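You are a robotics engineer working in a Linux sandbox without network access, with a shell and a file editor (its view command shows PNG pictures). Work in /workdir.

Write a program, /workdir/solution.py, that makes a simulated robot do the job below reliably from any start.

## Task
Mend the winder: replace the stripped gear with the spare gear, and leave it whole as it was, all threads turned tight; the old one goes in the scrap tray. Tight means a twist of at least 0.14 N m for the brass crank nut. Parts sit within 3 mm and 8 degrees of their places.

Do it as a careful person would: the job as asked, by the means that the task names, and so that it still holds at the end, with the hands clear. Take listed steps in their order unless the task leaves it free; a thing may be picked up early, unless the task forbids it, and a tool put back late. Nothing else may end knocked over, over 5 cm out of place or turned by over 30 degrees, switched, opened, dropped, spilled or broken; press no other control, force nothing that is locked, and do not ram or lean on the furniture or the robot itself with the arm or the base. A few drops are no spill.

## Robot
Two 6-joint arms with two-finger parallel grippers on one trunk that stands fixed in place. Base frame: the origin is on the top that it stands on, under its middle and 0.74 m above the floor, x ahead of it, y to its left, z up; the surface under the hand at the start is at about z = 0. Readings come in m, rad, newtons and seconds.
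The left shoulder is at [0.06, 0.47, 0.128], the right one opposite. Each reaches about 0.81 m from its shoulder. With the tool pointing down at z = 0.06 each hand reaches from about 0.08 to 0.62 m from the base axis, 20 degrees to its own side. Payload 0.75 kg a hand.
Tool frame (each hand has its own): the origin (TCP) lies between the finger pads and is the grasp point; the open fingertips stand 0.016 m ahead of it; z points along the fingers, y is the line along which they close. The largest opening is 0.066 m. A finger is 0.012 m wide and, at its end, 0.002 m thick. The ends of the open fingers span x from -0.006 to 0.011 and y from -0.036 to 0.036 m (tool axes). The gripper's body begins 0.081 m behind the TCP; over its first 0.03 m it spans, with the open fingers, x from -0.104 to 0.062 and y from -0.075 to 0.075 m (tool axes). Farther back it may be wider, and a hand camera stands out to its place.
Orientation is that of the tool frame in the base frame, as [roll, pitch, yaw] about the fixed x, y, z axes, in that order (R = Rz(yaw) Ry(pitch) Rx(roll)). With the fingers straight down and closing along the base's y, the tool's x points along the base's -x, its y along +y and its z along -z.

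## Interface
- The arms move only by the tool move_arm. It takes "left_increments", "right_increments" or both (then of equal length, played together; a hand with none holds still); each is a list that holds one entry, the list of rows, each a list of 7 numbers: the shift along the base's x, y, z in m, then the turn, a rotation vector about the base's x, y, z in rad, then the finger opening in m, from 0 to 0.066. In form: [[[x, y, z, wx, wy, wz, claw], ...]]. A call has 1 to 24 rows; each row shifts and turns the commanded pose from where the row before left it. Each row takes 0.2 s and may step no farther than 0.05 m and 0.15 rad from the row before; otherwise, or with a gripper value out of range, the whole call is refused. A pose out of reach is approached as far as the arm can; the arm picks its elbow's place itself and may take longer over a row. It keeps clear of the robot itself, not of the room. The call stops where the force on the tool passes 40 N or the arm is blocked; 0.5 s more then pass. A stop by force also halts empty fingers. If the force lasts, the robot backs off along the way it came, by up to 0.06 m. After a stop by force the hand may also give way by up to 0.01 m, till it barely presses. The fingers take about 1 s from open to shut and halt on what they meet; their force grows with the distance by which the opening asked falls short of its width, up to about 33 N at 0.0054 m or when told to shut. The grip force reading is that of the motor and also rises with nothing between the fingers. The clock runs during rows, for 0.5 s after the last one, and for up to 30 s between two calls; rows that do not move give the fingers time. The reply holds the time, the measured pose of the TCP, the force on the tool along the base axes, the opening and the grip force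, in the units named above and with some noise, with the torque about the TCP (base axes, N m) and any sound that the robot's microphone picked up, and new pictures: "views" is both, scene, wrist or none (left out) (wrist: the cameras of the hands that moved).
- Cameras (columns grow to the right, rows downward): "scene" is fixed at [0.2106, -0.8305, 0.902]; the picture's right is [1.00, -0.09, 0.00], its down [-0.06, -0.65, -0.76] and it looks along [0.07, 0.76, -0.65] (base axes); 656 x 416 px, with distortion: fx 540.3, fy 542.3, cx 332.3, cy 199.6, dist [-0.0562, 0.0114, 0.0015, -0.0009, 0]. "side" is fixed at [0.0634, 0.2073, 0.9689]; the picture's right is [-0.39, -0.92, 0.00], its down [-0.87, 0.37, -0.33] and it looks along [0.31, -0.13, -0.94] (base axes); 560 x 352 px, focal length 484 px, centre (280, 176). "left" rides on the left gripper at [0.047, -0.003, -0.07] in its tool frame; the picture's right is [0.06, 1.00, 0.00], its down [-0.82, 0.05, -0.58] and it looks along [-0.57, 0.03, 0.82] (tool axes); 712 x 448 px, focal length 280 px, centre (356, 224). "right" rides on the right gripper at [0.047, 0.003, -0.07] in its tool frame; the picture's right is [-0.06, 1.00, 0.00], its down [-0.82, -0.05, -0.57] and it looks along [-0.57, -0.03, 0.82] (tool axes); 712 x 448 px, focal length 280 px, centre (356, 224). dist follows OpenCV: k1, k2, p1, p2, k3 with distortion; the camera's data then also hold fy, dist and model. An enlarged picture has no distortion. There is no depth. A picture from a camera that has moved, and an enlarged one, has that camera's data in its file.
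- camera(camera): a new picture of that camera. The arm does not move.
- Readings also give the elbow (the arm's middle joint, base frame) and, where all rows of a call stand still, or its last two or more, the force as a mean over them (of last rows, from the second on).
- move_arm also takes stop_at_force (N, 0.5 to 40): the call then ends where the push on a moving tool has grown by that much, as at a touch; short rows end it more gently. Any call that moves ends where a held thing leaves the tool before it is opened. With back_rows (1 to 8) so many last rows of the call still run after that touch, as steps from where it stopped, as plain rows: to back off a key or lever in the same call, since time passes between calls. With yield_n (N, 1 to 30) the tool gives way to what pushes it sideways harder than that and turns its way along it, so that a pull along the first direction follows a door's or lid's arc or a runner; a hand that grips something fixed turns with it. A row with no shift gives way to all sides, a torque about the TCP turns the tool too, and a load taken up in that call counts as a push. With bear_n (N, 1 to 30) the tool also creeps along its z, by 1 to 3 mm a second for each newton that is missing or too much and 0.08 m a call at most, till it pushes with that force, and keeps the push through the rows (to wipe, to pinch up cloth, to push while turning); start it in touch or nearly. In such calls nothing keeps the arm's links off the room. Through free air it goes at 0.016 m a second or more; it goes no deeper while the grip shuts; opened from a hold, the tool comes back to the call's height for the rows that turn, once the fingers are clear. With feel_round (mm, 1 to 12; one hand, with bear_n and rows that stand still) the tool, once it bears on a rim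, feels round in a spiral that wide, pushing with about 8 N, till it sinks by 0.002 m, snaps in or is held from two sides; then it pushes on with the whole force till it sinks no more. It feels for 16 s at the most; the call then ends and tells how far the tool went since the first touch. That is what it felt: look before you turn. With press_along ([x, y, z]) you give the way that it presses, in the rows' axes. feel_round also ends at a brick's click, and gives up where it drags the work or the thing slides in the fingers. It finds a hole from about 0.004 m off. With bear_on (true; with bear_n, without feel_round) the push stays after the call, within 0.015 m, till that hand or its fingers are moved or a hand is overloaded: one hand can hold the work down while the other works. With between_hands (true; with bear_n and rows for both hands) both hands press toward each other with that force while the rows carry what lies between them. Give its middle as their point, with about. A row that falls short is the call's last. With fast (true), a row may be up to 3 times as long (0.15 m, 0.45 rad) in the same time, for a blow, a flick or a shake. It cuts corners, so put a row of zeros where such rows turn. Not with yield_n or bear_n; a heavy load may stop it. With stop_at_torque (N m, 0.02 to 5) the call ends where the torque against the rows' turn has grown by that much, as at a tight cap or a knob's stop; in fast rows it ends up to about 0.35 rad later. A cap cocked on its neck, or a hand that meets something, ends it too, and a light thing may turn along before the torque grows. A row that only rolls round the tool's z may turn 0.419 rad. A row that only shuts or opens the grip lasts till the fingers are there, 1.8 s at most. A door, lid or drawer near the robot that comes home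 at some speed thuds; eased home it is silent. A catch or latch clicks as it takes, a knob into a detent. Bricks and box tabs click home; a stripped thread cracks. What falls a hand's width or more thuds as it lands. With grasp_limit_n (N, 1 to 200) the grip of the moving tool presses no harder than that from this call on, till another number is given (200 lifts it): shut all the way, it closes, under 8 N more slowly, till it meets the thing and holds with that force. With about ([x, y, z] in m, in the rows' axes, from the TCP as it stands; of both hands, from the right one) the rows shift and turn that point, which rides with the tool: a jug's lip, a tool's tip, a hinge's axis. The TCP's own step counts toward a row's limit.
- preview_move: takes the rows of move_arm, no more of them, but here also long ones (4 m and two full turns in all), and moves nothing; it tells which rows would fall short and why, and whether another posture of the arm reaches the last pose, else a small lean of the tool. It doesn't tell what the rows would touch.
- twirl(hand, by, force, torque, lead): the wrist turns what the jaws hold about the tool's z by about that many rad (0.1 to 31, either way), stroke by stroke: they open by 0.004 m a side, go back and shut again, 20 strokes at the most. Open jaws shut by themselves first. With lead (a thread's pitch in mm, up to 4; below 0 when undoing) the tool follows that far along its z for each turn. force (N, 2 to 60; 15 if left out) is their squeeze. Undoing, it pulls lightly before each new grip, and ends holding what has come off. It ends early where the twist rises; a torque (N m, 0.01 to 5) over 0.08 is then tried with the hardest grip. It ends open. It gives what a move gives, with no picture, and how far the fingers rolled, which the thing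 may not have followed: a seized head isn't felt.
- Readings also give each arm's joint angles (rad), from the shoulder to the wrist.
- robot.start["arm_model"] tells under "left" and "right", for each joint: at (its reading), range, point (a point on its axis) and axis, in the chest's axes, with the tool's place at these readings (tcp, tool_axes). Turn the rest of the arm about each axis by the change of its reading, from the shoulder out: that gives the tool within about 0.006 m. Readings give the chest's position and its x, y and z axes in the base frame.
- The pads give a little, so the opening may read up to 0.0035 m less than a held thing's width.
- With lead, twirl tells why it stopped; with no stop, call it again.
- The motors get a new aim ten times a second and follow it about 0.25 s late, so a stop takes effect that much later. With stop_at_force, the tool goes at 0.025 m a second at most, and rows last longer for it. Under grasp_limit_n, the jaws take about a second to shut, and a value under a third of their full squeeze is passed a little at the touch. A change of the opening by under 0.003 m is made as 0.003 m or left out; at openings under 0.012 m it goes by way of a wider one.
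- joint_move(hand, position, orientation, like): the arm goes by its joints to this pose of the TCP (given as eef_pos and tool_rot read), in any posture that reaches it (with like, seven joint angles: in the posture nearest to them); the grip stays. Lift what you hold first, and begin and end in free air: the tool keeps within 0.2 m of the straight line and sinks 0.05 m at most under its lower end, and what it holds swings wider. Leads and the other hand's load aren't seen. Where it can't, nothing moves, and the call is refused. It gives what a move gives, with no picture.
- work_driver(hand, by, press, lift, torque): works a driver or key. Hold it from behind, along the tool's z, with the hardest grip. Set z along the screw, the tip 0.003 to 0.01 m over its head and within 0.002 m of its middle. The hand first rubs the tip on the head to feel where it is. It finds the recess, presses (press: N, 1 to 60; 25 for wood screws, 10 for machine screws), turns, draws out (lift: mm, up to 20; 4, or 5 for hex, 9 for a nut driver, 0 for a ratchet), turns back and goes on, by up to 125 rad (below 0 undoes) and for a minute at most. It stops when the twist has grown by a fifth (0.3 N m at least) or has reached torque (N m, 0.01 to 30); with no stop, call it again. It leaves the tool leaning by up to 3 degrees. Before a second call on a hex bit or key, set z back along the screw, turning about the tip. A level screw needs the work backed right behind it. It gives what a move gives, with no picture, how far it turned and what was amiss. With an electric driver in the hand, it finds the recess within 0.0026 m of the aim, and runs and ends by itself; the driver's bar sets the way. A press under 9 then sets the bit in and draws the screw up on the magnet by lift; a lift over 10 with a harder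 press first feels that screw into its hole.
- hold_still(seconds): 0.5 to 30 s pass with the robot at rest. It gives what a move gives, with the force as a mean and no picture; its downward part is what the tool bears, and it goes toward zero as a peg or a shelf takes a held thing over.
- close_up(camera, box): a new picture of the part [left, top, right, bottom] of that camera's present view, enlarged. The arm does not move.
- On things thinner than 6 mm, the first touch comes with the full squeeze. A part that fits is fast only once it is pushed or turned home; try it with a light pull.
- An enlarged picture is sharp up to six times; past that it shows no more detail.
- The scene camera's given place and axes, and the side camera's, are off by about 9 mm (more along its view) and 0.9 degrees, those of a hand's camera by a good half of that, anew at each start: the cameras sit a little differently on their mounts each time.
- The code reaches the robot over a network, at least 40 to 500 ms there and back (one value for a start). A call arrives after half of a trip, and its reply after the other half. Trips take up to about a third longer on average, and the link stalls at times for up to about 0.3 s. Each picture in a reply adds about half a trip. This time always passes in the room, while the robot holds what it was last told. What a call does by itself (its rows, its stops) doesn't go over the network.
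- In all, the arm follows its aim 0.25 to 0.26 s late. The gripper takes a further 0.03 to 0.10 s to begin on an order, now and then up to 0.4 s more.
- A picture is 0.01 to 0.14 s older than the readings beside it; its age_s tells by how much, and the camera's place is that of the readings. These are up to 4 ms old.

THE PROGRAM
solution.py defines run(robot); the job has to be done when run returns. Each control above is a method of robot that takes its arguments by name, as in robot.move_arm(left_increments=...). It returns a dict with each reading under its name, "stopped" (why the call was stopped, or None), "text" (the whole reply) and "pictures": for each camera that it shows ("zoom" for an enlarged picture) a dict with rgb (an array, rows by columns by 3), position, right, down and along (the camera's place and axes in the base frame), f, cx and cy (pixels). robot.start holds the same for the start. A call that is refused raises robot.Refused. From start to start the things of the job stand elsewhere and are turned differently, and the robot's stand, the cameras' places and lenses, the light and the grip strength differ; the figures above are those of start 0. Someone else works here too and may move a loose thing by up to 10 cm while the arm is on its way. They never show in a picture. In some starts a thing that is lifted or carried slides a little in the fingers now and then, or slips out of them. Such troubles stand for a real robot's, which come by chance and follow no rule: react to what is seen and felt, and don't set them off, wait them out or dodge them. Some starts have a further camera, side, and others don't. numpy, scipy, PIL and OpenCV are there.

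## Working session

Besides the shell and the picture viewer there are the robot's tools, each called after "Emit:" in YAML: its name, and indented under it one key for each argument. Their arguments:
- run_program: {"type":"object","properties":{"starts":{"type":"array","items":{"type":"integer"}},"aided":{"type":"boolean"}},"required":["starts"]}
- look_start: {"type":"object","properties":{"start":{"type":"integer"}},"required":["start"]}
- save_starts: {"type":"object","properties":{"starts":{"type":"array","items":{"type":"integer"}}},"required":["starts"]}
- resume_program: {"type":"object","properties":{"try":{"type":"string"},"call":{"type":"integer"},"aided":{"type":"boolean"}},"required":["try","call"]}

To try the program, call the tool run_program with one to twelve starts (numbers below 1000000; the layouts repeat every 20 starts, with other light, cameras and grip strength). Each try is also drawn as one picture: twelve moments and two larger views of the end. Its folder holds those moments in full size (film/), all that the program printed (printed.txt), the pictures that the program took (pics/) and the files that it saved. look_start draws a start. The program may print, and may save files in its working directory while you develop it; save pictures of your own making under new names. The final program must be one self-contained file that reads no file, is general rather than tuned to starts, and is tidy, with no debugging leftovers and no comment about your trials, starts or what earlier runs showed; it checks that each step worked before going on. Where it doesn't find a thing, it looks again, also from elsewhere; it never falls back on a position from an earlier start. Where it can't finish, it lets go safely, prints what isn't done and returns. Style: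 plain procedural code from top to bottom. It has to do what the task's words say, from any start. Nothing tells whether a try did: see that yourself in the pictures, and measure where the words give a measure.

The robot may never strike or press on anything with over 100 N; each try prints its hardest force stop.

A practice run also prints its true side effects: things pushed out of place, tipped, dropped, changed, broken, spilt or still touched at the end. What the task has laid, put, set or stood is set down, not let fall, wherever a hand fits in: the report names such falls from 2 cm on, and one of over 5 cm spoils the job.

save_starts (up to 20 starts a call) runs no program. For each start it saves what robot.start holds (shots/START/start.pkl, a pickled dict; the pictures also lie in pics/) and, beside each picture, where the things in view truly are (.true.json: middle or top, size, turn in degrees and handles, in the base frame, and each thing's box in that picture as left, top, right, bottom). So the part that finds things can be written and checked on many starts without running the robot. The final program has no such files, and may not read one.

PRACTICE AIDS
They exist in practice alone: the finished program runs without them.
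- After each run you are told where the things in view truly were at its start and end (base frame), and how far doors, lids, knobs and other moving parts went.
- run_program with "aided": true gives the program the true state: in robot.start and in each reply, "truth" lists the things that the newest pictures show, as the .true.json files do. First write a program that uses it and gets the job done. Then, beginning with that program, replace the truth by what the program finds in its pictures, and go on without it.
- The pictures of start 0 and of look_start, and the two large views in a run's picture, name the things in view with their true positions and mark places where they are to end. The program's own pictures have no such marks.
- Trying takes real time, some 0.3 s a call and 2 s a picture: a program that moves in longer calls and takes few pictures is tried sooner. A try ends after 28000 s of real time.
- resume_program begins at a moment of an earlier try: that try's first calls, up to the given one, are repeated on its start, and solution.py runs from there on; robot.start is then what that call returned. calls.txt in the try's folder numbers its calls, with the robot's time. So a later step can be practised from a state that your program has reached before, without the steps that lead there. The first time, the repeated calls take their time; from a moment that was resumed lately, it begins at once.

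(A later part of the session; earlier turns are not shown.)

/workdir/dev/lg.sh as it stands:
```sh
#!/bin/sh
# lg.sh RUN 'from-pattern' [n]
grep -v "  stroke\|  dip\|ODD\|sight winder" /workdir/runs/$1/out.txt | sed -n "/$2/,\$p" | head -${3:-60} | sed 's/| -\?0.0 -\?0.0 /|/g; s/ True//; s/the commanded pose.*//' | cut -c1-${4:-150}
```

Emit:
run_program:
  starts: [20,22,24,25,26,27,29,31,32,33]

```text
start 20: the program ran to its end; ended at 1347 s after 822 calls; force stops 0; side effects: none; picture: runs/030_start20/film.png
truly, at the start (base frame, m): wool winder base middle [0.356, 0.108, 0.05], turned -68.0 degrees; large black gear middle [0.375, 0.062, 0.042], turned -68.0 degrees; spare gear middle [0.253, -0.133, 0.013], turned -105.0 degrees; red gear cover middle [0.361, 0.095, 0.033], turned -68.0 degrees; white winding cone middle [0.339, 0.149, 0.097], turned -68.0 degrees; red crank middle [0.38, 0.047, 0.071], turned -68.0 degrees; brass crank nut middle [0.375, 0.062, 0.076], turned -68.0 degrees; winder scrap top [0.424, -0.112, 0.004], turned -92.0 degrees; scrap tray middle [0.424, -0.112, 0.013], turned -92.0 degrees; yellow spares tray middle [0.253, -0.133, 0.007], turned -105.0 degrees; wool winder leaflet middle [0.606, 0.211, 0.133], turned -91.0 degrees; blue tray middle [0.33, 0.437, 0.007], turned -94.0 degrees; yellow t-shirt middle [0.3, -0.43, 0.04], its own corners (two of the hem, then the upper outer ends) [[0.287, -0.46, 0.012], [0.296, -0.402, 0.007], [0.271, -0.344, 0.006], [0.354, -0.48, 0.006]], the middle of its top edge [0.304, -0.387, 0.051], 17% lying open; red point tile middle [0.01, 0.31, 0.012], turned 131.0 degrees; yellow corner tile middle [0.01, 0.11, 0.012], turned -91.0 degrees; cream sewing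 basket middle [0.402, -0.422, 0.028], turned -90.0 degrees
truly, at the end (base frame, m): wool winder base middle [0.354, 0.108, 0.05], turned -69.0 degrees; large black gear middle [0.373, 0.061, 0.042], turned -69.0 degrees; spare gear middle [0.351, 0.115, 0.024], turned -84.0 degrees; red gear cover middle [0.36, 0.095, 0.033], turned -69.0 degrees; white winding cone middle [0.338, 0.148, 0.097], turned -69.0 degrees; red crank middle [0.378, 0.047, 0.071], turned -69.0 degrees; brass crank nut middle [0.372, 0.062, 0.076], turned 167.0 degrees; stripped gear middle [0.424, -0.112, 0.012], turned -31.0 degrees; winder scrap top [0.424, -0.112, 0.004], turned -92.0 degrees; yellow t-shirt middle [0.3, -0.43, 0.04], its own corners (two of the hem, then the upper outer ends) [[0.287, -0.46, 0.012], [0.296, -0.402, 0.007], [0.271, -0.344, 0.006], [0.354, -0.48, 0.006]], the middle of its top edge [0.304, -0.387, 0.051], 17% lying open; blue tray middle [0.331, 0.437, 0.007], turned -94.0 degrees; cream sewing basket middle [0.402, -0.422, 0.028], turned -90.0 degrees; pink t-shirt middle [0.503, -0.425, 0.037], its own corners (two of the hem, then the upper outer ends) [[0.459, -0.426, 0.006], [0.504, -0.439, 0.006], [0.553, -0.503, 0.006], [0.495, -0.322, 0.009]], the middle of its top edge [0.553, -0.396, 0.007], 20% lying open; red point tile middle [0.01, 0.31, 0.012], turned 131.0 degrees; yellow spares tray middle [0.253, -0.133, 0.007], turned -105.0 degrees
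the winder is not where it was; trying again
something is in the way of the left hand; trying again
something is in the way of the left hand; trying again
something is in the way of the left hand; trying again
something is in the way of the left hand; trying again
something is in the way of the left hand; trying again
something is in the way of the left hand; trying again
something is in the way of the left hand; trying again
something is in the way of the left hand; trying again
something is in the way of the left hand; trying again
Stopping, because it has gone wrong too often. Not done: tighten the nut.

start 22: the program ran to its end; ended at 1023 s after 665 calls; force stops 0; side effects: none; picture: runs/030_start22/film.png
truly, at the start (base frame, m): wool winder base middle [0.398, 0.144, 0.05], turned -87.0 degrees; large black gear middle [0.401, 0.094, 0.042], turned -87.0 degrees; spare gear middle [0.244, -0.1, 0.013], turned -88.0 degrees; red gear cover middle [0.399, 0.13, 0.033], turned -87.0 degrees; white winding cone middle [0.396, 0.188, 0.097], turned -87.0 degrees; red crank middle [0.401, 0.079, 0.071], turned -87.0 degrees; brass crank nut middle [0.401, 0.094, 0.076], turned -87.0 degrees; winder scrap top [0.419, -0.112, 0.004], turned -94.0 degrees; yellow spares tray middle [0.244, -0.1, 0.007], turned -88.0 degrees; scrap tray middle [0.419, -0.112, 0.013], turned -94.0 degrees; blue tray middle [0.336, 0.434, 0.007], turned -86.0 degrees; wool winder leaflet middle [0.61, 0.13, 0.133], turned -90.0 degrees; yellow corner tile middle [0.01, 0.11, 0.012], turned -91.0 degrees; red point tile middle [0.01, 0.31, 0.012], turned 131.0 degrees; yellow t-shirt middle [0.3, -0.429, 0.04], its own corners (two of the hem, then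 the upper outer ends) [[0.287, -0.46, 0.012], [0.297, -0.402, 0.007], [0.271, -0.344, 0.006], [0.354, -0.48, 0.006]], the middle of its top edge [0.304, -0.387, 0.051], 17% lying open
truly, at the end (base frame, m): wool winder base middle [0.398, 0.144, 0.05], turned -87.0 degrees; large black gear middle [0.4, 0.093, 0.042], turned -88.0 degrees; spare gear middle [0.397, 0.151, 0.024], turned -145.0 degrees; red gear cover middle [0.399, 0.13, 0.033], turned -87.0 degrees; white winding cone middle [0.395, 0.188, 0.097], turned -177.0 degrees; red crank middle [0.4, 0.078, 0.071], turned -89.0 degrees; brass crank nut middle [0.4, 0.094, 0.076], turned -43.0 degrees; stripped gear middle [0.419, -0.112, 0.012], turned 27.0 degrees; winder scrap top [0.419, -0.112, 0.004], turned -94.0 degrees; yellow t-shirt middle [0.3, -0.429, 0.04], its own corners (two of the hem, then the upper outer ends) [[0.287, -0.46, 0.012], [0.297, -0.402, 0.007], [0.271, -0.344, 0.006], [0.354, -0.48, 0.006]], the middle of its top edge [0.304, -0.387, 0.051], 17% lying open; blue tray middle [0.336, 0.434, 0.007], turned -86.0 degrees; cream sewing basket middle [0.402, -0.422, 0.028], turned -90.0 degrees; pink t-shirt middle [0.503, -0.425, 0.037], its own corners (two of the hem, then the upper outer ends) [[0.459, -0.425, 0.006], [0.504, -0.438, 0.006], [0.554, -0.502, 0.006], [0.496, -0.322, 0.009]], the middle of its top edge [0.553, -0.396, 0.007], 20% lying open; red point tile middle [0.01, 0.31, 0.012], turned 131.0 degrees; yellow spares tray middle [0.244, -0.1, 0.007], turned -88.0 degrees
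the cone is not where it was; trying again
something is in the way of the left hand; trying again
something is in the way of the left hand; trying again
The winder is mended, and the stripped gear is in the scrap tray.

start 24: the program ran to its end; ended at 1243 s after 703 calls; force stops 0; side effects: none; picture: runs/030_start24/film.png
truly, at the start (base frame, m): wool winder base middle [0.381, 0.09, 0.05], turned -102.0 degrees; large black gear middle [0.371, 0.041, 0.042], turned -102.0 degrees; spare gear middle [0.209, -0.1, 0.013], turned -65.0 degrees; red gear cover middle [0.378, 0.077, 0.033], turned -102.0 degrees; white winding cone middle [0.391, 0.133, 0.097], turned -102.0 degrees; red crank middle [0.368, 0.026, 0.071], turned -102.0 degrees; brass crank nut middle [0.371, 0.041, 0.076], turned -102.0 degrees; winder scrap top [0.43, -0.132, 0.004], turned -89.0 degrees; scrap tray middle [0.43, -0.132, 0.013], turned -89.0 degrees; yellow spares tray middle [0.209, -0.1, 0.007], turned -65.0 degrees; blue tray middle [0.337, 0.365, 0.007], turned -90.0 degrees; wool winder leaflet middle [0.601, 0.078, 0.133], turned -89.0 degrees; yellow t-shirt middle [0.3, -0.43, 0.04], its own corners (two of the hem, then the upper outer ends) [[0.287, -0.46, 0.012], [0.296, -0.402, 0.007], [0.271, -0.344, 0.006], [0.354, -0.48, 0.006]], the middle of its top edge [0.304, -0.387, 0.051], 17% lying open; cream sewing basket middle [0.402, -0.422, 0.028], turned -90.0 degrees; pink t-shirt middle [0.503, -0.425, 0.037], its own corners (two of the hem, then the upper outer ends) [[0.459, -0.426, 0.006], [0.504, -0.439, 0.006], [0.553, -0.503, 0.006], [0.495, -0.322, 0.009]], the middle of its top edge [0.553, -0.396, 0.007], 20% lying open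; red point tile middle [0.01, 0.31, 0.012], turned 131.0 degrees
truly, at the end (base frame, m): wool winder base middle [0.378, 0.089, 0.05], turned -104.0 degrees; large black gear middle [0.366, 0.041, 0.042], turned -104.0 degrees; spare gear middle [0.38, 0.097, 0.024], turned -108.0 degrees; red gear cover middle [0.375, 0.075, 0.033], turned -104.0 degrees; white winding cone middle [0.389, 0.131, 0.097], turned -104.0 degrees; red crank middle [0.362, 0.026, 0.071], turned -104.0 degrees; brass crank nut middle [0.366, 0.041, 0.076], turned 69.0 degrees; stripped gear middle [0.431, -0.132, 0.012], turned -89.0 degrees; winder scrap top [0.43, -0.132, 0.004], turned -89.0 degrees; yellow t-shirt middle [0.3, -0.43, 0.04], its own corners (two of the hem, then the upper outer ends) [[0.287, -0.46, 0.012], [0.296, -0.402, 0.007], [0.271, -0.344, 0.006], [0.354, -0.48, 0.006]], the middle of its top edge [0.304, -0.387, 0.051], 17% lying open; blue tray middle [0.337, 0.365, 0.007], turned -90.0 degrees; cream sewing basket middle [0.402, -0.422, 0.028], turned -90.0 degrees; pink t-shirt middle [0.503, -0.425, 0.037], its own corners (two of the hem, then the upper outer ends) [[0.459, -0.426, 0.006], [0.504, -0.439, 0.006], [0.553, -0.503, 0.006], [0.495, -0.322, 0.009]], the middle of its top edge [0.553, -0.396, 0.007], 20% lying open; red point tile middle [0.01, 0.31, 0.012], turned 131.0 degrees; yellow spares tray middle [0.209, -0.1, 0.007], turned -65.0 degrees; scrap tray middle [0.43, -0.132, 0.013], turned -89.0 degrees
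something is in the way of the left hand; trying again
something is in the way of the left hand; trying again
something is in the way of the left hand; trying again
something is in the way of the left hand; trying again
something is in the way of the left hand; trying again
something is in the way of the left hand; trying again
something is in the way of the left hand; trying again
The winder is mended, and the stripped gear is in the scrap tray.

start 25: the program ran to its end; ended at 931 s after 544 calls; force stops 0; side effects: none; picture: runs/030_start25/film.png
truly, at the start (base frame, m): wool winder base middle [0.191, 0.092, 0.05], turned -100.0 degrees; large black gear middle [0.183, 0.042, 0.042], turned -100.0 degrees; spare gear middle [0.213, -0.122, 0.013], turned -90.0 degrees; red gear cover middle [0.189, 0.078, 0.033], turned -100.0 degrees; white winding cone middle [0.199, 0.135, 0.097], turned -100.0 degrees; red crank middle [0.18, 0.027, 0.071], turned -100.0 degrees; brass crank nut middle [0.183, 0.042, 0.076], turned -100.0 degrees; winder scrap top [0.412, -0.122, 0.004], turned -81.0 degrees; yellow spares tray middle [0.213, -0.122, 0.007], turned -90.0 degrees; scrap tray middle [0.412, -0.122, 0.013], turned -81.0 degrees; blue tray middle [0.322, 0.426, 0.007], turned -94.0 degrees; wool winder leaflet middle [0.606, 0.118, 0.133], turned -90.0 degrees; yellow corner tile middle [0.01, 0.11, 0.012], turned -91.0 degrees; red point tile middle [0.01, 0.31, 0.012], turned 131.0 degrees
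truly, at the end (base frame, m): wool winder base middle [0.191, 0.091, 0.05], turned -100.0 degrees; large black gear middle [0.183, 0.042, 0.042], turned -101.0 degrees; spare gear middle [0.192, 0.099, 0.024], turned 170.0 degrees; red gear cover middle [0.188, 0.079, 0.033], turned -100.0 degrees; white winding cone middle [0.199, 0.135, 0.097], turned -101.0 degrees; red crank middle [0.307, 0.4, 0.024], turned 0.0 degrees; brass crank nut middle [0.277, 0.506, 0.012], turned -33.0 degrees; stripped gear middle [0.414, -0.122, 0.012], turned 20.0 degrees; winder scrap top [0.412, -0.122, 0.004], turned -81.0 degrees; yellow t-shirt middle [0.3, -0.429, 0.04], its own corners (two of the hem, then the upper outer ends) [[0.287, -0.46, 0.012], [0.297, -0.402, 0.007], [0.271, -0.344, 0.006], [0.354, -0.48, 0.006]], the middle of its top edge [0.304, -0.387, 0.051], 17% lying open; blue tray middle [0.322, 0.426, 0.007], turned -94.0 degrees; cream sewing basket middle [0.402, -0.422, 0.028], turned -90.0 degrees; pink t-shirt middle [0.503, -0.425, 0.037], its own corners (two of the hem, then the upper outer ends) [[0.459, -0.425, 0.006], [0.504, -0.438, 0.006], [0.554, -0.502, 0.006], [0.496, -0.322, 0.009]], the middle of its top edge [0.553, -0.396, 0.007], 20% lying open; red point tile middle [0.01, 0.31, 0.012], turned 131.0 degrees; yellow spares tray middle [0.213, -0.122, 0.007], turned -90.0 degrees; scrap tray middle [0.412, -0.122, 0.013], turned -81.0 degrees
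the stripped gear is not where it was; trying again
Stopping, because the crank does not go on. Not done: fit the crank, fit the nut, tighten the nut.

start 26: the program ran to its end; ended at 1106 s after 687 calls; force stops 0; side effects: none; picture: runs/030_start26/film.png
truly, at the start (base frame, m): wool winder base middle [0.37, 0.087, 0.05], turned -131.0 degrees; large black gear middle [0.337, 0.05, 0.042], turned -131.0 degrees; spare gear middle [0.239, -0.129, 0.013], turned -72.0 degrees; red gear cover middle [0.36, 0.077, 0.033], turned -131.0 degrees; white winding cone middle [0.399, 0.12, 0.097], turned -131.0 degrees; red crank middle [0.326, 0.038, 0.071], turned -131.0 degrees; brass crank nut middle [0.337, 0.05, 0.076], turned -131.0 degrees; winder scrap top [0.425, -0.115, 0.004], turned -99.0 degrees; scrap tray middle [0.425, -0.115, 0.013], turned -99.0 degrees; yellow spares tray middle [0.239, -0.129, 0.007], turned -72.0 degrees; wool winder leaflet middle [0.61, 0.13, 0.133], turned -90.0 degrees; blue tray middle [0.326, 0.433, 0.007], turned -104.0 degrees; yellow t-shirt middle [0.3, -0.43, 0.04], its own corners (two of the hem, then the upper outer ends) [[0.287, -0.46, 0.012], [0.296, -0.402, 0.007], [0.271, -0.344, 0.006], [0.354, -0.48, 0.006]], the middle of its top edge [0.304, -0.387, 0.051], 17% lying open; cream sewing basket middle [0.402, -0.422, 0.028], turned -90.0 degrees; pink t-shirt middle [0.503, -0.425, 0.037], its own corners (two of the hem, then the upper outer ends) [[0.459, -0.426, 0.006], [0.504, -0.439, 0.006], [0.553, -0.503, 0.006], [0.495, -0.322, 0.009]], the middle of its top edge [0.553, -0.396, 0.007], 20% lying open
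truly, at the end (base frame, m): wool winder base middle [0.368, 0.088, 0.05], turned -132.0 degrees; large black gear middle [0.334, 0.051, 0.042], turned -129.0 degrees; spare gear middle [0.373, 0.093, 0.024], turned -145.0 degrees; red gear cover middle [0.358, 0.077, 0.033], turned -133.0 degrees; white winding cone middle [0.398, 0.12, 0.097], turned -132.0 degrees; red crank middle [0.324, 0.039, 0.071], turned -129.0 degrees; brass crank nut middle [0.334, 0.051, 0.076], turned 45.0 degrees; stripped gear middle [0.426, -0.115, 0.012], turned 21.0 degrees; winder scrap top [0.425, -0.115, 0.004], turned -99.0 degrees; yellow t-shirt middle [0.3, -0.43, 0.04], its own corners (two of the hem, then the upper outer ends) [[0.287, -0.46, 0.012], [0.296, -0.402, 0.007], [0.271, -0.344, 0.006], [0.354, -0.48, 0.006]], the middle of its top edge [0.304, -0.387, 0.051], 17% lying open; blue tray middle [0.326, 0.433, 0.007], turned -104.0 degrees; cream sewing basket middle [0.402, -0.422, 0.028], turned -90.0 degrees; pink t-shirt middle [0.503, -0.425, 0.037], its own corners (two of the hem, then the upper outer ends) [[0.459, -0.426, 0.006], [0.504, -0.439, 0.006], [0.553, -0.503, 0.006], [0.495, -0.322, 0.009]], the middle of its top edge [0.553, -0.396, 0.007], 20% lying open; red point tile middle [0.01, 0.31, 0.012], turned 131.0 degrees; yellow spares tray middle [0.239, -0.129, 0.007], turned -72.0 degrees
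something is in the way of the left hand; trying again
something is in the way of the left hand; trying again
something is in the way of the left hand; trying again
something is in the way of the left hand; trying again
something is in the way of the left hand; trying again
something is in the way of the left hand; trying again
something is in the way of the left hand; trying again
something is in the way of the left hand; trying again
something is in the way of the left hand; trying again
Stopping, because it has gone wrong too often. Not done: tighten the nut.

start 27: the program ran to its end; ended at 894 s after 526 calls; force stops 0; side effects: none; picture: runs/030_start27/film.png
truly, at the start (base frame, m): wool winder base middle [0.214, -0.082, 0.05], turned -135.0 degrees; large black gear middle [0.178, -0.117, 0.042], turned -135.0 degrees; spare gear middle [0.237, -0.295, 0.013], turned -98.0 degrees; red gear cover middle [0.204, -0.092, 0.033], turned -135.0 degrees; white winding cone middle [0.245, -0.051, 0.097], turned -135.0 degrees; red crank middle [0.167, -0.128, 0.071], turned -135.0 degrees; brass crank nut middle [0.178, -0.117, 0.076], turned -135.0 degrees; winder scrap top [0.423, -0.324, 0.004], turned -85.0 degrees; scrap tray middle [0.423, -0.324, 0.013], turned -85.0 degrees; yellow t-shirt middle [0.301, -0.629, 0.04], its own corners (two of the hem, then the upper outer ends) [[0.287, -0.66, 0.012], [0.297, -0.602, 0.007], [0.271, -0.544, 0.006], [0.354, -0.68, 0.006]], the middle of its top edge [0.304, -0.587, 0.051], 17% lying open; yellow spares tray middle [0.237, -0.295, 0.007], turned -98.0 degrees; cream sewing basket middle [0.402, -0.622, 0.028], turned -90.0 degrees; pink t-shirt middle [0.503, -0.625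, 0.037], its own corners (two of the hem, then the upper outer ends) [[0.459, -0.625, 0.006], [0.504, -0.638, 0.006], [0.554, -0.702, 0.006], [0.496, -0.522, 0.009]], the middle of its top edge [0.553, -0.596, 0.007], 20% lying open; blue tray middle [0.309, 0.256, 0.007], turned -105.0 degrees
truly, at the end (base frame, m): wool winder base middle [0.212, -0.082, 0.05], turned -135.0 degrees; large black gear middle [0.177, -0.116, 0.042], turned -136.0 degrees; spare gear middle [0.218, -0.076, 0.024], turned -53.0 degrees; red gear cover middle [0.203, -0.091, 0.033], turned -135.0 degrees; white winding cone middle [0.244, -0.051, 0.097], turned -135.0 degrees; red crank middle [0.166, -0.127, 0.071], turned -136.0 degrees; brass crank nut middle [0.177, -0.117, 0.076], turned 2.0 degrees; stripped gear middle [0.425, -0.324, 0.012], turned -146.0 degrees; winder scrap top [0.423, -0.324, 0.004], turned -85.0 degrees; yellow t-shirt middle [0.301, -0.629, 0.04], its own corners (two of the hem, then the upper outer ends) [[0.287, -0.66, 0.012], [0.297, -0.602, 0.007], [0.271, -0.544, 0.006], [0.354, -0.68, 0.006]], the middle of its top edge [0.304, -0.587, 0.051], 17% lying open; yellow spares tray middle [0.237, -0.295, 0.007], turned -98.0 degrees; blue tray middle [0.309, 0.256, 0.007], turned -105.0 degrees; scrap tray middle [0.423, -0.324, 0.013], turned -85.0 degrees; cream sewing basket middle [0.402, -0.622, 0.028], turned -90.0 degrees; pink t-shirt middle [0.503, -0.625, 0.037], its own corners (two of the hem, then the upper outer ends) [[0.459, -0.625, 0.006], [0.504, -0.638, 0.006], [0.554, -0.702, 0.006], [0.496, -0.522, 0.009]], the middle of its top edge [0.553, -0.596, 0.007], 20% lying open
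something is in the way of the right hand; trying again
The winder is mended, and the stripped gear is in the scrap tray.

start 29: the program ran to its end; ended at 1265 s after 708 calls; force stops 0; side effects: none; picture: runs/030_start29/film.png
truly, at the start (base frame, m): wool winder base middle [0.372, 0.129, 0.05], turned -78.0 degrees; large black gear middle [0.383, 0.08, 0.042], turned -78.0 degrees; spare gear middle [0.231, -0.1, 0.013], turned -128.0 degrees; red gear cover middle [0.375, 0.115, 0.033], turned -78.0 degrees; white winding cone middle [0.363, 0.172, 0.097], turned -78.0 degrees; red crank middle [0.386, 0.065, 0.071], turned -78.0 degrees; brass crank nut middle [0.383, 0.08, 0.076], turned -78.0 degrees; winder scrap top [0.423, -0.117, 0.004], turned -87.0 degrees; scrap tray middle [0.423, -0.117, 0.013], turned -87.0 degrees; yellow spares tray middle [0.231, -0.1, 0.007], turned -128.0 degrees; blue tray middle [0.312, 0.408, 0.007], turned -97.0 degrees; wool winder leaflet middle [0.595, 0.141, 0.133], turned -88.0 degrees; yellow t-shirt middle [0.3, -0.429, 0.04], its own corners (two of the hem, then the upper outer ends) [[0.287, -0.46, 0.012], [0.297, -0.402, 0.007], [0.271, -0.344, 0.006], [0.354, -0.48, 0.006]], the middle of its top edge [0.304, -0.387, 0.051], 17% lying open; red point tile middle [0.01, 0.31, 0.012], turned 131.0 degrees; yellow corner tile middle [0.01, 0.11, 0.012], turned -91.0 degrees; cream sewing basket middle [0.402, -0.422, 0.028], turned -90.0 degrees
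truly, at the end (base frame, m): wool winder base middle [0.372, 0.128, 0.05], turned -78.0 degrees; large black gear middle [0.383, 0.079, 0.042], turned -77.0 degrees; spare gear middle [0.37, 0.136, 0.024], turned -116.0 degrees; red gear cover middle [0.374, 0.115, 0.033], turned -78.0 degrees; white winding cone middle [0.363, 0.171, 0.097], turned -77.0 degrees; red crank middle [0.386, 0.064, 0.071], turned -77.0 degrees; brass crank nut middle [0.382, 0.079, 0.076], turned -103.0 degrees; stripped gear middle [0.424, -0.116, 0.012], turned 34.0 degrees; winder scrap top [0.423, -0.117, 0.004], turned -87.0 degrees; yellow t-shirt middle [0.3, -0.429, 0.04], its own corners (two of the hem, then the upper outer ends) [[0.287, -0.46, 0.012], [0.297, -0.402, 0.007], [0.271, -0.344, 0.006], [0.354, -0.48, 0.006]], the middle of its top edge [0.304, -0.387, 0.051], 17% lying open; blue tray middle [0.312, 0.408, 0.007], turned -97.0 degrees; cream sewing basket middle [0.402, -0.422, 0.028], turned -90.0 degrees; pink t-shirt middle [0.503, -0.425, 0.037], its own corners (two of the hem, then the upper outer ends) [[0.459, -0.425, 0.006], [0.504, -0.438, 0.006], [0.554, -0.502, 0.006], [0.496, -0.322, 0.009]], the middle of its top edge [0.553, -0.396, 0.007], 20% lying open; red point tile middle [0.01, 0.31, 0.012], turned 131.0 degrees; yellow spares tray middle [0.231, -0.1, 0.007], turned -128.0 degrees
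something is in the way of the left hand; trying again
something is in the way of the left hand; trying again
something is in the way of the left hand; trying again
something is in the way of the left hand; trying again
something is in the way of the left hand; trying again
something is in the way of the left hand; trying again
something is in the way of the left hand; trying again
something is in the way of the left hand; trying again
something is in the way of the left hand; trying again
Stopping, because it has gone wrong too often. Not done: tighten the nut.

start 31: the program ran to its end; ended at 1288 s after 701 calls; force stops 0; side effects: none; picture: runs/030_start31/film.png
truly, at the start (base frame, m): wool winder base middle [0.343, 0.083, 0.05], turned -93.0 degrees; large black gear middle [0.341, 0.033, 0.042], turned -93.0 degrees; spare gear middle [0.241, -0.125, 0.013], turned -107.0 degrees; red gear cover middle [0.343, 0.069, 0.033], turned -93.0 degrees; white winding cone middle [0.346, 0.127, 0.097], turned -93.0 degrees; red crank middle [0.34, 0.017, 0.071], turned -93.0 degrees; brass crank nut middle [0.341, 0.033, 0.076], turned -93.0 degrees; winder scrap top [0.429, -0.127, 0.004], turned -87.0 degrees; scrap tray middle [0.429, -0.127, 0.013], turned -87.0 degrees; yellow spares tray middle [0.241, -0.125, 0.007], turned -107.0 degrees; wool winder leaflet middle [0.609, 0.147, 0.133], turned -88.0 degrees; blue tray middle [0.317, 0.423, 0.007], turned -98.0 degrees; yellow t-shirt middle [0.3, -0.429, 0.04], its own corners (two of the hem, then the upper outer ends) [[0.287, -0.46, 0.012], [0.297, -0.402, 0.007], [0.271, -0.344, 0.006], [0.354, -0.48, 0.006]], the middle of its top edge [0.304, -0.387, 0.051],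 17% lying open; yellow corner tile middle [0.01, 0.11, 0.012], turned -91.0 degrees; cream sewing basket middle [0.402, -0.422, 0.028], turned -90.0 degrees; red point tile middle [0.01, 0.31, 0.012], turned 131.0 degrees
truly, at the end (base frame, m): wool winder base middle [0.34, 0.082, 0.05], turned -95.0 degrees; large black gear middle [0.336, 0.033, 0.042], turned -96.0 degrees; spare gear middle [0.341, 0.089, 0.024], turned -141.0 degrees; red gear cover middle [0.339, 0.069, 0.033], turned -95.0 degrees; white winding cone middle [0.345, 0.126, 0.097], turned -95.0 degrees; red crank middle [0.334, 0.017, 0.071], turned -96.0 degrees; brass crank nut middle [0.336, 0.032, 0.076], turned -1.0 degrees; stripped gear middle [0.43, -0.126, 0.012], turned -57.0 degrees; winder scrap top [0.429, -0.127, 0.004], turned -87.0 degrees; yellow t-shirt middle [0.3, -0.429, 0.04], its own corners (two of the hem, then the upper outer ends) [[0.287, -0.46, 0.012], [0.297, -0.402, 0.007], [0.271, -0.344, 0.006], [0.354, -0.48, 0.006]], the middle of its top edge [0.304, -0.387, 0.051], 17% lying open; blue tray middle [0.317, 0.423, 0.007], turned -98.0 degrees; cream sewing basket middle [0.402, -0.422, 0.028], turned -90.0 degrees; pink t-shirt middle [0.503, -0.425, 0.037], its own corners (two of the hem, then the upper outer ends) [[0.459, -0.425, 0.006], [0.504, -0.438, 0.006], [0.554, -0.502, 0.006], [0.496, -0.322, 0.009]], the middle of its top edge [0.553, -0.396, 0.007], 20% lying open; red point tile middle [0.01, 0.31, 0.012], turned 131.0 degrees; yellow spares tray middle [0.241, -0.125, 0.007], turned -107.0 degrees
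something is in the way of the left hand; trying again
something is in the way of the left hand; trying again
something is in the way of the left hand; trying again
something is in the way of the left hand; trying again
something is in the way of the left hand; trying again
something is in the way of the left hand; trying again
something is in the way of the left hand; trying again
something is in the way of the left hand; trying again
something is in the way of the left hand; trying again
Stopping, because it has gone wrong too often. Not done: tighten the nut.

start 32: the program ran to its end; ended at 1308 s after 746 calls; force stops 0; side effects: none; picture: runs/030_start32/film.png
truly, at the start (base frame, m): wool winder base middle [0.321, 0.104, 0.05], turned -96.0 degrees; large black gear middle [0.315, 0.054, 0.042], turned -96.0 degrees; spare gear middle [0.262, -0.132, 0.013], turned -98.0 degrees; red gear cover middle [0.319, 0.09, 0.033], turned -96.0 degrees; white winding cone middle [0.325, 0.147, 0.097], turned -96.0 degrees; red crank middle [0.313, 0.038, 0.071], turned -96.0 degrees; brass crank nut middle [0.315, 0.054, 0.076], turned -96.0 degrees; winder scrap top [0.405, -0.121, 0.004], turned -83.0 degrees; scrap tray middle [0.405, -0.121, 0.013], turned -83.0 degrees; yellow spares tray middle [0.262, -0.132, 0.007], turned -98.0 degrees; wool winder leaflet middle [0.61, 0.126, 0.133], turned -90.0 degrees; blue tray middle [0.329, 0.442, 0.007], turned -81.0 degrees; yellow corner tile middle [0.01, 0.11, 0.012], turned -91.0 degrees; red point tile middle [0.01, 0.31, 0.012], turned 131.0 degrees; yellow t-shirt middle [0.3, -0.43, 0.04], its own corners (two of the hem, then the upper outer ends) [[0.287, -0.46, 0.012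], [0.296, -0.402, 0.007], [0.271, -0.344, 0.006], [0.354, -0.48, 0.006]], the middle of its top edge [0.304, -0.387, 0.051], 17% lying open; cream sewing basket middle [0.402, -0.422, 0.028], turned -90.0 degrees
truly, at the end (base frame, m): wool winder base middle [0.318, 0.103, 0.05], turned -98.0 degrees; large black gear middle [0.311, 0.053, 0.042], turned -96.0 degrees; spare gear middle [0.319, 0.11, 0.024], turned -15.0 degrees; red gear cover middle [0.316, 0.088, 0.033], turned -97.0 degrees; white winding cone middle [0.324, 0.145, 0.097], turned -97.0 degrees; red crank middle [0.31, 0.037, 0.071], turned -95.0 degrees; brass crank nut middle [0.311, 0.053, 0.076], turned 32.0 degrees; stripped gear middle [0.408, -0.118, 0.012], turned -143.0 degrees; winder scrap top [0.405, -0.12, 0.004], turned -83.0 degrees; yellow t-shirt middle [0.3, -0.43, 0.04], its own corners (two of the hem, then the upper outer ends) [[0.287, -0.46, 0.012], [0.296, -0.402, 0.007], [0.271, -0.344, 0.006], [0.354, -0.48, 0.006]], the middle of its top edge [0.304, -0.387, 0.051], 17% lying open; blue tray middle [0.332, 0.442, 0.007], turned -81.0 degrees; cream sewing basket middle [0.402, -0.422, 0.028], turned -90.0 degrees; pink t-shirt middle [0.503, -0.425, 0.037], its own corners (two of the hem, then the upper outer ends) [[0.459, -0.426, 0.006], [0.504, -0.439, 0.006], [0.553, -0.503, 0.006], [0.495, -0.322, 0.009]], the middle of its top edge [0.553, -0.396, 0.007], 20% lying open; red point tile middle [0.01, 0.31, 0.012], turned 131.0 degrees; yellow spares tray middle [0.262, -0.132, 0.007], turned -98.0 degrees; scrap tray middle [0.405, -0.12, 0.013], turned -83.0 degrees
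the nut has swung in the fingers; trying again
the nut lay askew in the fingers; trying again
something is in the way of the left hand; trying again
something is in the way of the left hand; trying again
something is in the way of the left hand; trying again
something is in the way of the left hand; trying again
something is in the way of the left hand; trying again
something is in the way of the left hand; trying again
something is in the way of the left hand; trying again
something is in the way of the left hand; trying again
something is in the way of the left hand; trying again
Stopping, because it has gone wrong too often. Not done: tighten the nut.

start 33: the program ran to its end; ended at 1108 s after 695 calls; force stops 0; side effects: none; picture: runs/030_start33/film.png
truly, at the start (base frame, m): wool winder base middle [0.223, 0.1, 0.05], turned -78.0 degrees; large black gear middle [0.233, 0.051, 0.042], turned -78.0 degrees; spare gear middle [0.212, -0.111, 0.013], turned -64.0 degrees; red gear cover middle [0.226, 0.086, 0.033], turned -78.0 degrees; white winding cone middle [0.214, 0.143, 0.097], turned -78.0 degrees; red crank middle [0.236, 0.036, 0.071], turned -78.0 degrees; brass crank nut middle [0.233, 0.051, 0.076], turned -78.0 degrees; winder scrap top [0.426, -0.132, 0.004], turned -78.0 degrees; scrap tray middle [0.426, -0.132, 0.013], turned -78.0 degrees; yellow spares tray middle [0.212, -0.111, 0.007], turned -64.0 degrees; blue tray middle [0.339, 0.419, 0.007], turned -85.0 degrees; wool winder leaflet middle [0.61, 0.13, 0.133], turned -90.0 degrees; red point tile middle [0.01, 0.31, 0.012], turned 131.0 degrees; yellow t-shirt middle [0.3, -0.43, 0.04], its own corners (two of the hem, then the upper outer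 ends) [[0.287, -0.46, 0.012], [0.296, -0.402, 0.007], [0.271, -0.344, 0.006], [0.354, -0.48, 0.006]], the middle of its top edge [0.304, -0.387, 0.051], 17% lying open; cream sewing basket middle [0.402, -0.422, 0.028], turned -90.0 degrees; yellow corner tile middle [0.01, 0.11, 0.012], turned -91.0 degrees
truly, at the end (base frame, m): wool winder base middle [0.223, 0.1, 0.05], turned -78.0 degrees; large black gear middle [0.233, 0.051, 0.042], turned -78.0 degrees; spare gear middle [0.222, 0.108, 0.024], turned 161.0 degrees; red gear cover middle [0.226, 0.086, 0.033], turned -78.0 degrees; white winding cone middle [0.214, 0.143, 0.097], turned -80.0 degrees; red crank middle [0.236, 0.035, 0.071], turned -77.0 degrees; brass crank nut middle [0.233, 0.051, 0.076], turned -76.0 degrees; stripped gear middle [0.428, -0.131, 0.012], turned 43.0 degrees; winder scrap top [0.426, -0.132, 0.004], turned -78.0 degrees; yellow t-shirt middle [0.3, -0.43, 0.04], its own corners (two of the hem, then the upper outer ends) [[0.287, -0.46, 0.012], [0.296, -0.402, 0.007], [0.271, -0.344, 0.006], [0.354, -0.48, 0.006]], the middle of its top edge [0.304, -0.387, 0.051], 17% lying open; blue tray middle [0.339, 0.419, 0.007], turned -85.0 degrees; cream sewing basket middle [0.402, -0.422, 0.028], turned -90.0 degrees; pink t-shirt middle [0.503, -0.425, 0.037], its own corners (two of the hem, then the upper outer ends) [[0.459, -0.426, 0.006], [0.504, -0.439, 0.006], [0.553, -0.503, 0.006], [0.495, -0.322, 0.009]], the middle of its top edge [0.553, -0.396, 0.007], 20% lying open; red point tile middle [0.01, 0.31, 0.012], turned 131.0 degrees; yellow spares tray middle [0.212, -0.111, 0.007], turned -64.0 degrees
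the cone is not where it was; trying again
something is in the way of the left hand; trying again
something is in the way of the left hand; trying again
something is in the way of the left hand; trying again
something is in the way of the left hand; trying again
something is in the way of the left hand; trying again
something is in the way of the left hand; trying again
something is in the way of the left hand; trying again
something is in the way of the left hand; trying again
something is in the way of the left hand; trying again
Stopping, because it has gone wrong too often. Not done: tighten the nut.
```

```bash
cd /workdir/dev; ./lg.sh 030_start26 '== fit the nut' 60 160
```

```text
427 v107 == fit the nut sim 726 wall 1221
427 v107 grasp nut [0.8 -1.3 4.0 | 180.0 0.0 120.0] [170.4 52.9 4.0 | 180.0 0.0 90.0]
431 v109   free nut 0.97 [170.3 54.5 0.7 | 0.1 -0.0 -30.0]
431 v109 sight nut 0.97 [170.3 54.3 0.0 |-30.0] d [-0.2 -0.1 0.0 |-0.0]
434 v109   settled 1 [-0.2 -0.4 0.5 | -0.1 -0.2 0.0]
435 v109 width nut 28.2
437 v111   free nut 0.92 [170.0 55.2 1.3 | 0.4 0.2 -30.0]
437 v111 in fingers nut 0.92 [-0.3 0.0 0.0 |0.0]
437 v111 hold nut [2.3 0.0 4.6 | -179.9 0.0 120.1]
438 v111 lifted nut [-0.3 0.4 19.7 | 0.1 0.1 0.1] 28.2
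442 v113   fits [(np.float64(0.77), 0.92, '[334.3 56.6 104.8 | 1.1 0.8 -72.4]')]
442 v113 check_hold nut 0.93 0.92 [1.0 0.0 -1.6 | 0.0 1.2 0.0]
448 v113   settled 5 [-0.2 -0.1 1.3 | 0.0 -0.3 -0.0]
448 v113  entry [0.3 -0.1 7.8 | 0.4 -0.4 -0.0]
449 v113  in [-0.7 1.6 -0.4 | 0.4 0.5 -0.0]
450 v113  pressed [-0.8 1.6 -0.4 | 0.2 0.7 0.1]
452 v115   fits [(np.float64(0.76), 0.91, '[335.1 55.6 77.5 | 0.7 0.8 -72.7]')]
452 v115 check_hold nut 0.94 0.91 [0.9 -0.1 -1.5 | -0.2 0.5 -0.0]
452 v115 seated? nut [-1.1 1.4 -0.6 | 0.2 0.7 0.0]
456 v117 sight nut 0.9 [334.8 55.1 77.6 |-72.8] d [0.7 0.9 1.0 |-0.0]
456 v117 after nut [0.7 0.9 1.0 |60.0]
456 v117 == tighten the nut sim 768 wall 1297
460 v119 sight nut 0.96 [334.3 54.5 76.7 |-128.5] d [-0.5 -0.2 -0.9 |0.0]
464 v119   settled 2 [-0.0 -0.4 0.5 | -0.1 -0.1 0.1]
481 v121 sight nut 0.94 [334.1 54.9 75.4 |-128.5] d [-0.6 0.2 -1.3 |0.0]
481 v121 nut height 6.57
488 v121   settled 7 [-0.3 -0.5 0.2 | -0.0 -0.1 -0.2]
505 v123 sight nut 0.93 [333.9 55.1 73.8 |-128.6] d [-0.0 0.0 -1.6 |0.0]
505 v123 nut height 5.01
508 v123   settled 3 [-0.0 -0.1 -0.6 | -0.0 -0.1 0.0]
525 v125 sight nut 0.92 [333.9 55.0 72.1 |-128.7] d [0.0 -0.1 -1.7 |-0.0]
525 v125 nut height 3.31
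526 v125   settled 1 [0.1 -0.6 0.8 | -0.2 -0.1 -0.0]
543 v127 sight nut 0.95 [333.8 54.6 70.0 |-128.7] d [0.0 -0.4 -2.2 |-0.0]
543 v127 nut height 1.15
545 v127   settled 2 [0.1 -0.3 -0.5 | 0.1 0.0 0.1]
559 v129 sight nut 0.94 [334.3 54.0 68.2 |-128.7] d [0.1 -0.6 -1.7 |-0.0]
559 v129 nut height -0.58
560 v129 MISHAP something is in the way of the left hand
565 v131 sight nut 0.95 [333.9 54.3 68.6 |-128.6] d [0.1 0.4 0.4 |0.0]
569 v131   settled 2 [0.1 0.2 -0.2 | 0.0 -0.1 0.1]
574 v133 sight nut 0.94 [334.3 54.0 68.2 |-128.6] d [0.1 -0.2 -0.4 |-0.0]
574 v133 nut height -0.58
575 v133 MISHAP something is in the way of the left hand
580 v135 sight nut 0.95 [334.0 54.2 68.5 |-128.6] d [0.1 0.2 0.3 |-0.0]
590 v135   settled 8 [-0.4 -0.2 -1.5 | 0.5 -0.4 -0.1]
595 v137 sight nut 0.94 [334.2 54.1 68.2 |-128.6] d [-0.0 -0.1 -0.2 |-0.0]
595 v137 nut height -0.55
596 v137 MISHAP something is in the way of the left hand
601 v139 sight nut 0.94 [333.9 54.3 68.6 |-128.6] d [0.0 0.2 0.4 |0.0]
604 v139   settled 1 [-0.3 -0.1 -0.1 | 0.0 -0.1 -0.0]
609 v141 sight nut 0.95 [334.1 54.1 68.3 |-128.6] d [-0.1 -0.2 -0.3 |-0.0]
609 v141 nut height -0.51
610 v141 MISHAP something is in the way of the left hand
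615 v143 sight nut 0.95 [334.0 54.2 68.5 |-128.6] d [0.0 0.2 0.2 |-0.0]
619 v143   settled 2 [0.3 0.0 0.3 | 0.1 -0.0 0.1]
624 v145 sight nut 0.95 [334.4 54.1 68.3 |-128.6] d [0.1 -0.1 -0.2 |-0.0]
624 v145 nut height -0.45
625 v145 MISHAP something is in the way of the left hand
630 v147 sight nut 0.95 [334.0 54.1 68.3 |-128.6] d [0.0 0.1 -0.1 |0.0]
```

```bash
cd /workdir/dev; ./lg.sh 030_start25 '== fit the crank' 70 170
```

```text
433 v110 == fit the crank sim 744 wall 1268
437 v112 shank large gear [(0.41, np.float64(3.5)), (0.39, np.float64(-26.4)), (0.31, np.float64(28.6))]
437 v112 grasp crank [1.5 0.0 3.2 | 180.0 0.0 180.0] [306.6 53.3 3.2 | 180.0 0.0 149.8]
441 v114   free crank 0.97 [305.4 54.7 -0.2 | -0.1 0.6 -30.3]
441 v114 sight crank 0.97 [305.5 54.7 0.0 |-30.3] d [0.2 0.6 0.0 |-0.1]
443 v114   settled 0 [0.4 -0.4 0.8 | 0.1 -0.0 0.1]
444 v114 width crank 25.9
446 v116   free crank 0.94 [305.4 54.7 0.7 | -0.1 0.5 -30.2]
446 v116 in fingers crank 0.95 [0.3 -0.1 0.0 |0.0]
446 v116 hold crank [1.3 0.2 4.5 | 179.8 0.2 -179.8]
447 v116 lifted crank [0.3 0.7 17.1 | 0.2 -0.0 0.1] 25.9
451 v118   fits [(np.float64(0.77), 0.92, '[180.2 44.9 88.2 | -0.2 0.4 -96.0]')]
451 v118 check_hold crank 0.9 0.92 [0.5 -0.1 -0.8 | 0.0 0.2 -0.1]
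457 v118   settled 5 [-0.3 0.1 0.6 | -0.2 0.1 -0.0]
457 v118  entry [0.3 -0.1 19.6 | 0.1 -0.6 -0.0]
459 v118  blocked [-0.4 0.3 15.7 | 0.1 0.2 -0.4]
463 v120   fits [(np.float64(0.76), 0.91, '[181.3 44.6 88.8 | -0.0 0.5 -95.9]')]
463 v120 check_hold crank 0.91 0.91 [0.6 -0.1 -0.8 | 0.0 0.3 -0.2]
465 v120   settled 1 [-0.3 -0.3 0.4 | -0.1 -0.0 0.1]
465 v120  entry [0.7 -0.2 19.4 | 0.2 -0.5 0.1]
467 v120  blocked [1.7 0.1 13.0 | 0.3 -0.1 0.0]
471 v122   fits [(np.float64(0.78), 0.93, '[180.7 44.8 89.8 | -0.0 0.2 -95.8]')]
471 v122 check_hold crank 0.93 0.93 [0.5 -0.1 -0.8 | -0.0 0.3 -0.2]
475 v122   settled 3 [-0.0 -0.3 -0.1 | -0.2 0.1 0.0]
475 v122  entry [0.7 0.0 18.9 | -0.0 -0.5 0.0]
477 v122  blocked [1.8 0.1 14.2 | 0.1 -0.3 -0.2]
481 v124   fits [(np.float64(0.76), 0.91, '[181.0 45.0 88.7 | 0.2 0.4 -95.8]')]
481 v124 check_hold crank 0.91 0.91 [0.5 -0.1 -0.8 | 0.0 0.3 -0.1]
483 v124   settled 1 [0.3 -0.3 0.9 |0.2]
483 v124  entry [0.5 0.6 19.9 | 0.2 -0.3 0.2]
485 v124  blocked [2.1 0.6 12.8 | -0.0 0.1 0.2]
489 v126   fits [(np.float64(0.77), 0.92, '[180.1 44.3 88.9 | 0.1 0.0 -95.9]')]
489 v126 check_hold crank 0.92 0.92 [0.5 -0.1 -0.8 | -0.0 0.2 -0.1]
492 v126   settled 2 [-0.3 -0.0 0.5 | 0.1 -0.1 0.1]
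492 v126  entry [0.3 -0.3 19.5 | 0.2 -0.3 0.1]
494 v126  blocked [0.4 -0.3 15.1 | 0.2 0.1 0.1]
498 v128   fits [(np.float64(0.79), 0.94, '[179.9 43.6 90.0 | 0.1 0.0 -95.6]')]
498 v128 check_hold crank 0.94 0.94 [0.5 -0.1 -0.8 | -0.0 0.2 -0.1]
500 v128   settled 1 [0.2 0.2 -0.6 |-0.1]
500 v128  entry [0.1 0.3 18.4 | 0.2 -0.3 -0.1]
502 v128  blocked [0.2 -0.2 15.1 | -0.2 -0.1 -0.1]
506 v130   fits [(np.float64(0.78), 0.93, '[179.8 44.8 89.6 | -0.2 0.4 -96.2]')]
506 v130 check_hold crank 0.92 0.93 [0.6 -0.1 -0.8 | -0.0 0.3 -0.1]
510 v130   settled 3 [0.3 -0.2 -0.1 | -0.0 -0.2 -0.1]
510 v130  entry [0.7 0.2 18.9 | 0.1 -0.5 -0.1]
512 v130  blocked [-0.2 -0.2 15.1 | -0.0 0.2 -0.1]
516 v132   fits [(np.float64(0.76), 0.91, '[179.6 45.4 90.0 | -0.2 0.2 -95.8]')]
516 v132 check_hold crank 0.91 0.91 [0.5 -0.1 -0.8 | -0.0 0.2 -0.1]
518 v132   settled 1 [-0.4 0.1 0.2 | 0.3 0.0 -0.2]
518 v132  entry [0.4 -0.1 19.2 | 0.1 -0.1 -0.2]
520 v132  blocked [-0.2 0.0 15.6 | -0.4 0.3 -0.4]
524 v134   fits [(np.float64(0.77), 0.92, '[180.0 45.1 89.4 | -0.1 0.3 -95.8]')]
524 v134 check_hold crank 0.9 0.92 [0.5 -0.1 -0.8 | -0.0 0.2 -0.1]
528 v134   settled 3 [0.4 0.1 0.3 | 0.1 0.0 -0.1]
528 v134  entry [0.5 0.3 19.3 | -0.1 -0.3 -0.1]
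530 v134  blocked [-0.2 0.6 15.2 | 0.1 0.6 -0.1]
531 v134 FAILED the crank does not go on Traceback (most recent call last):
  File "solution.py", line 1762, in run
    persist(shop, *steps[0][1:])
    ~~~~~~~^^^^^^^^^^^^^^^^^^^^^
  File "solution.py", line 1564, in persist
    return step(shop, *args)
  File "solution.py", line 1735, in mount
    carry(shop, arm, item, fit_on)
    ~~~~~^^^^^^^^^^^^^^^^^^^^^^^^^
  File "solution.py", line 1584, in carry
    put(shop, arm, item)
    ~~~^^^^^^^^^^^^^^^^^
  File "solution.py", line 1530, in fit_on
    raise Failed(f'the {item.name} does not go on')
```

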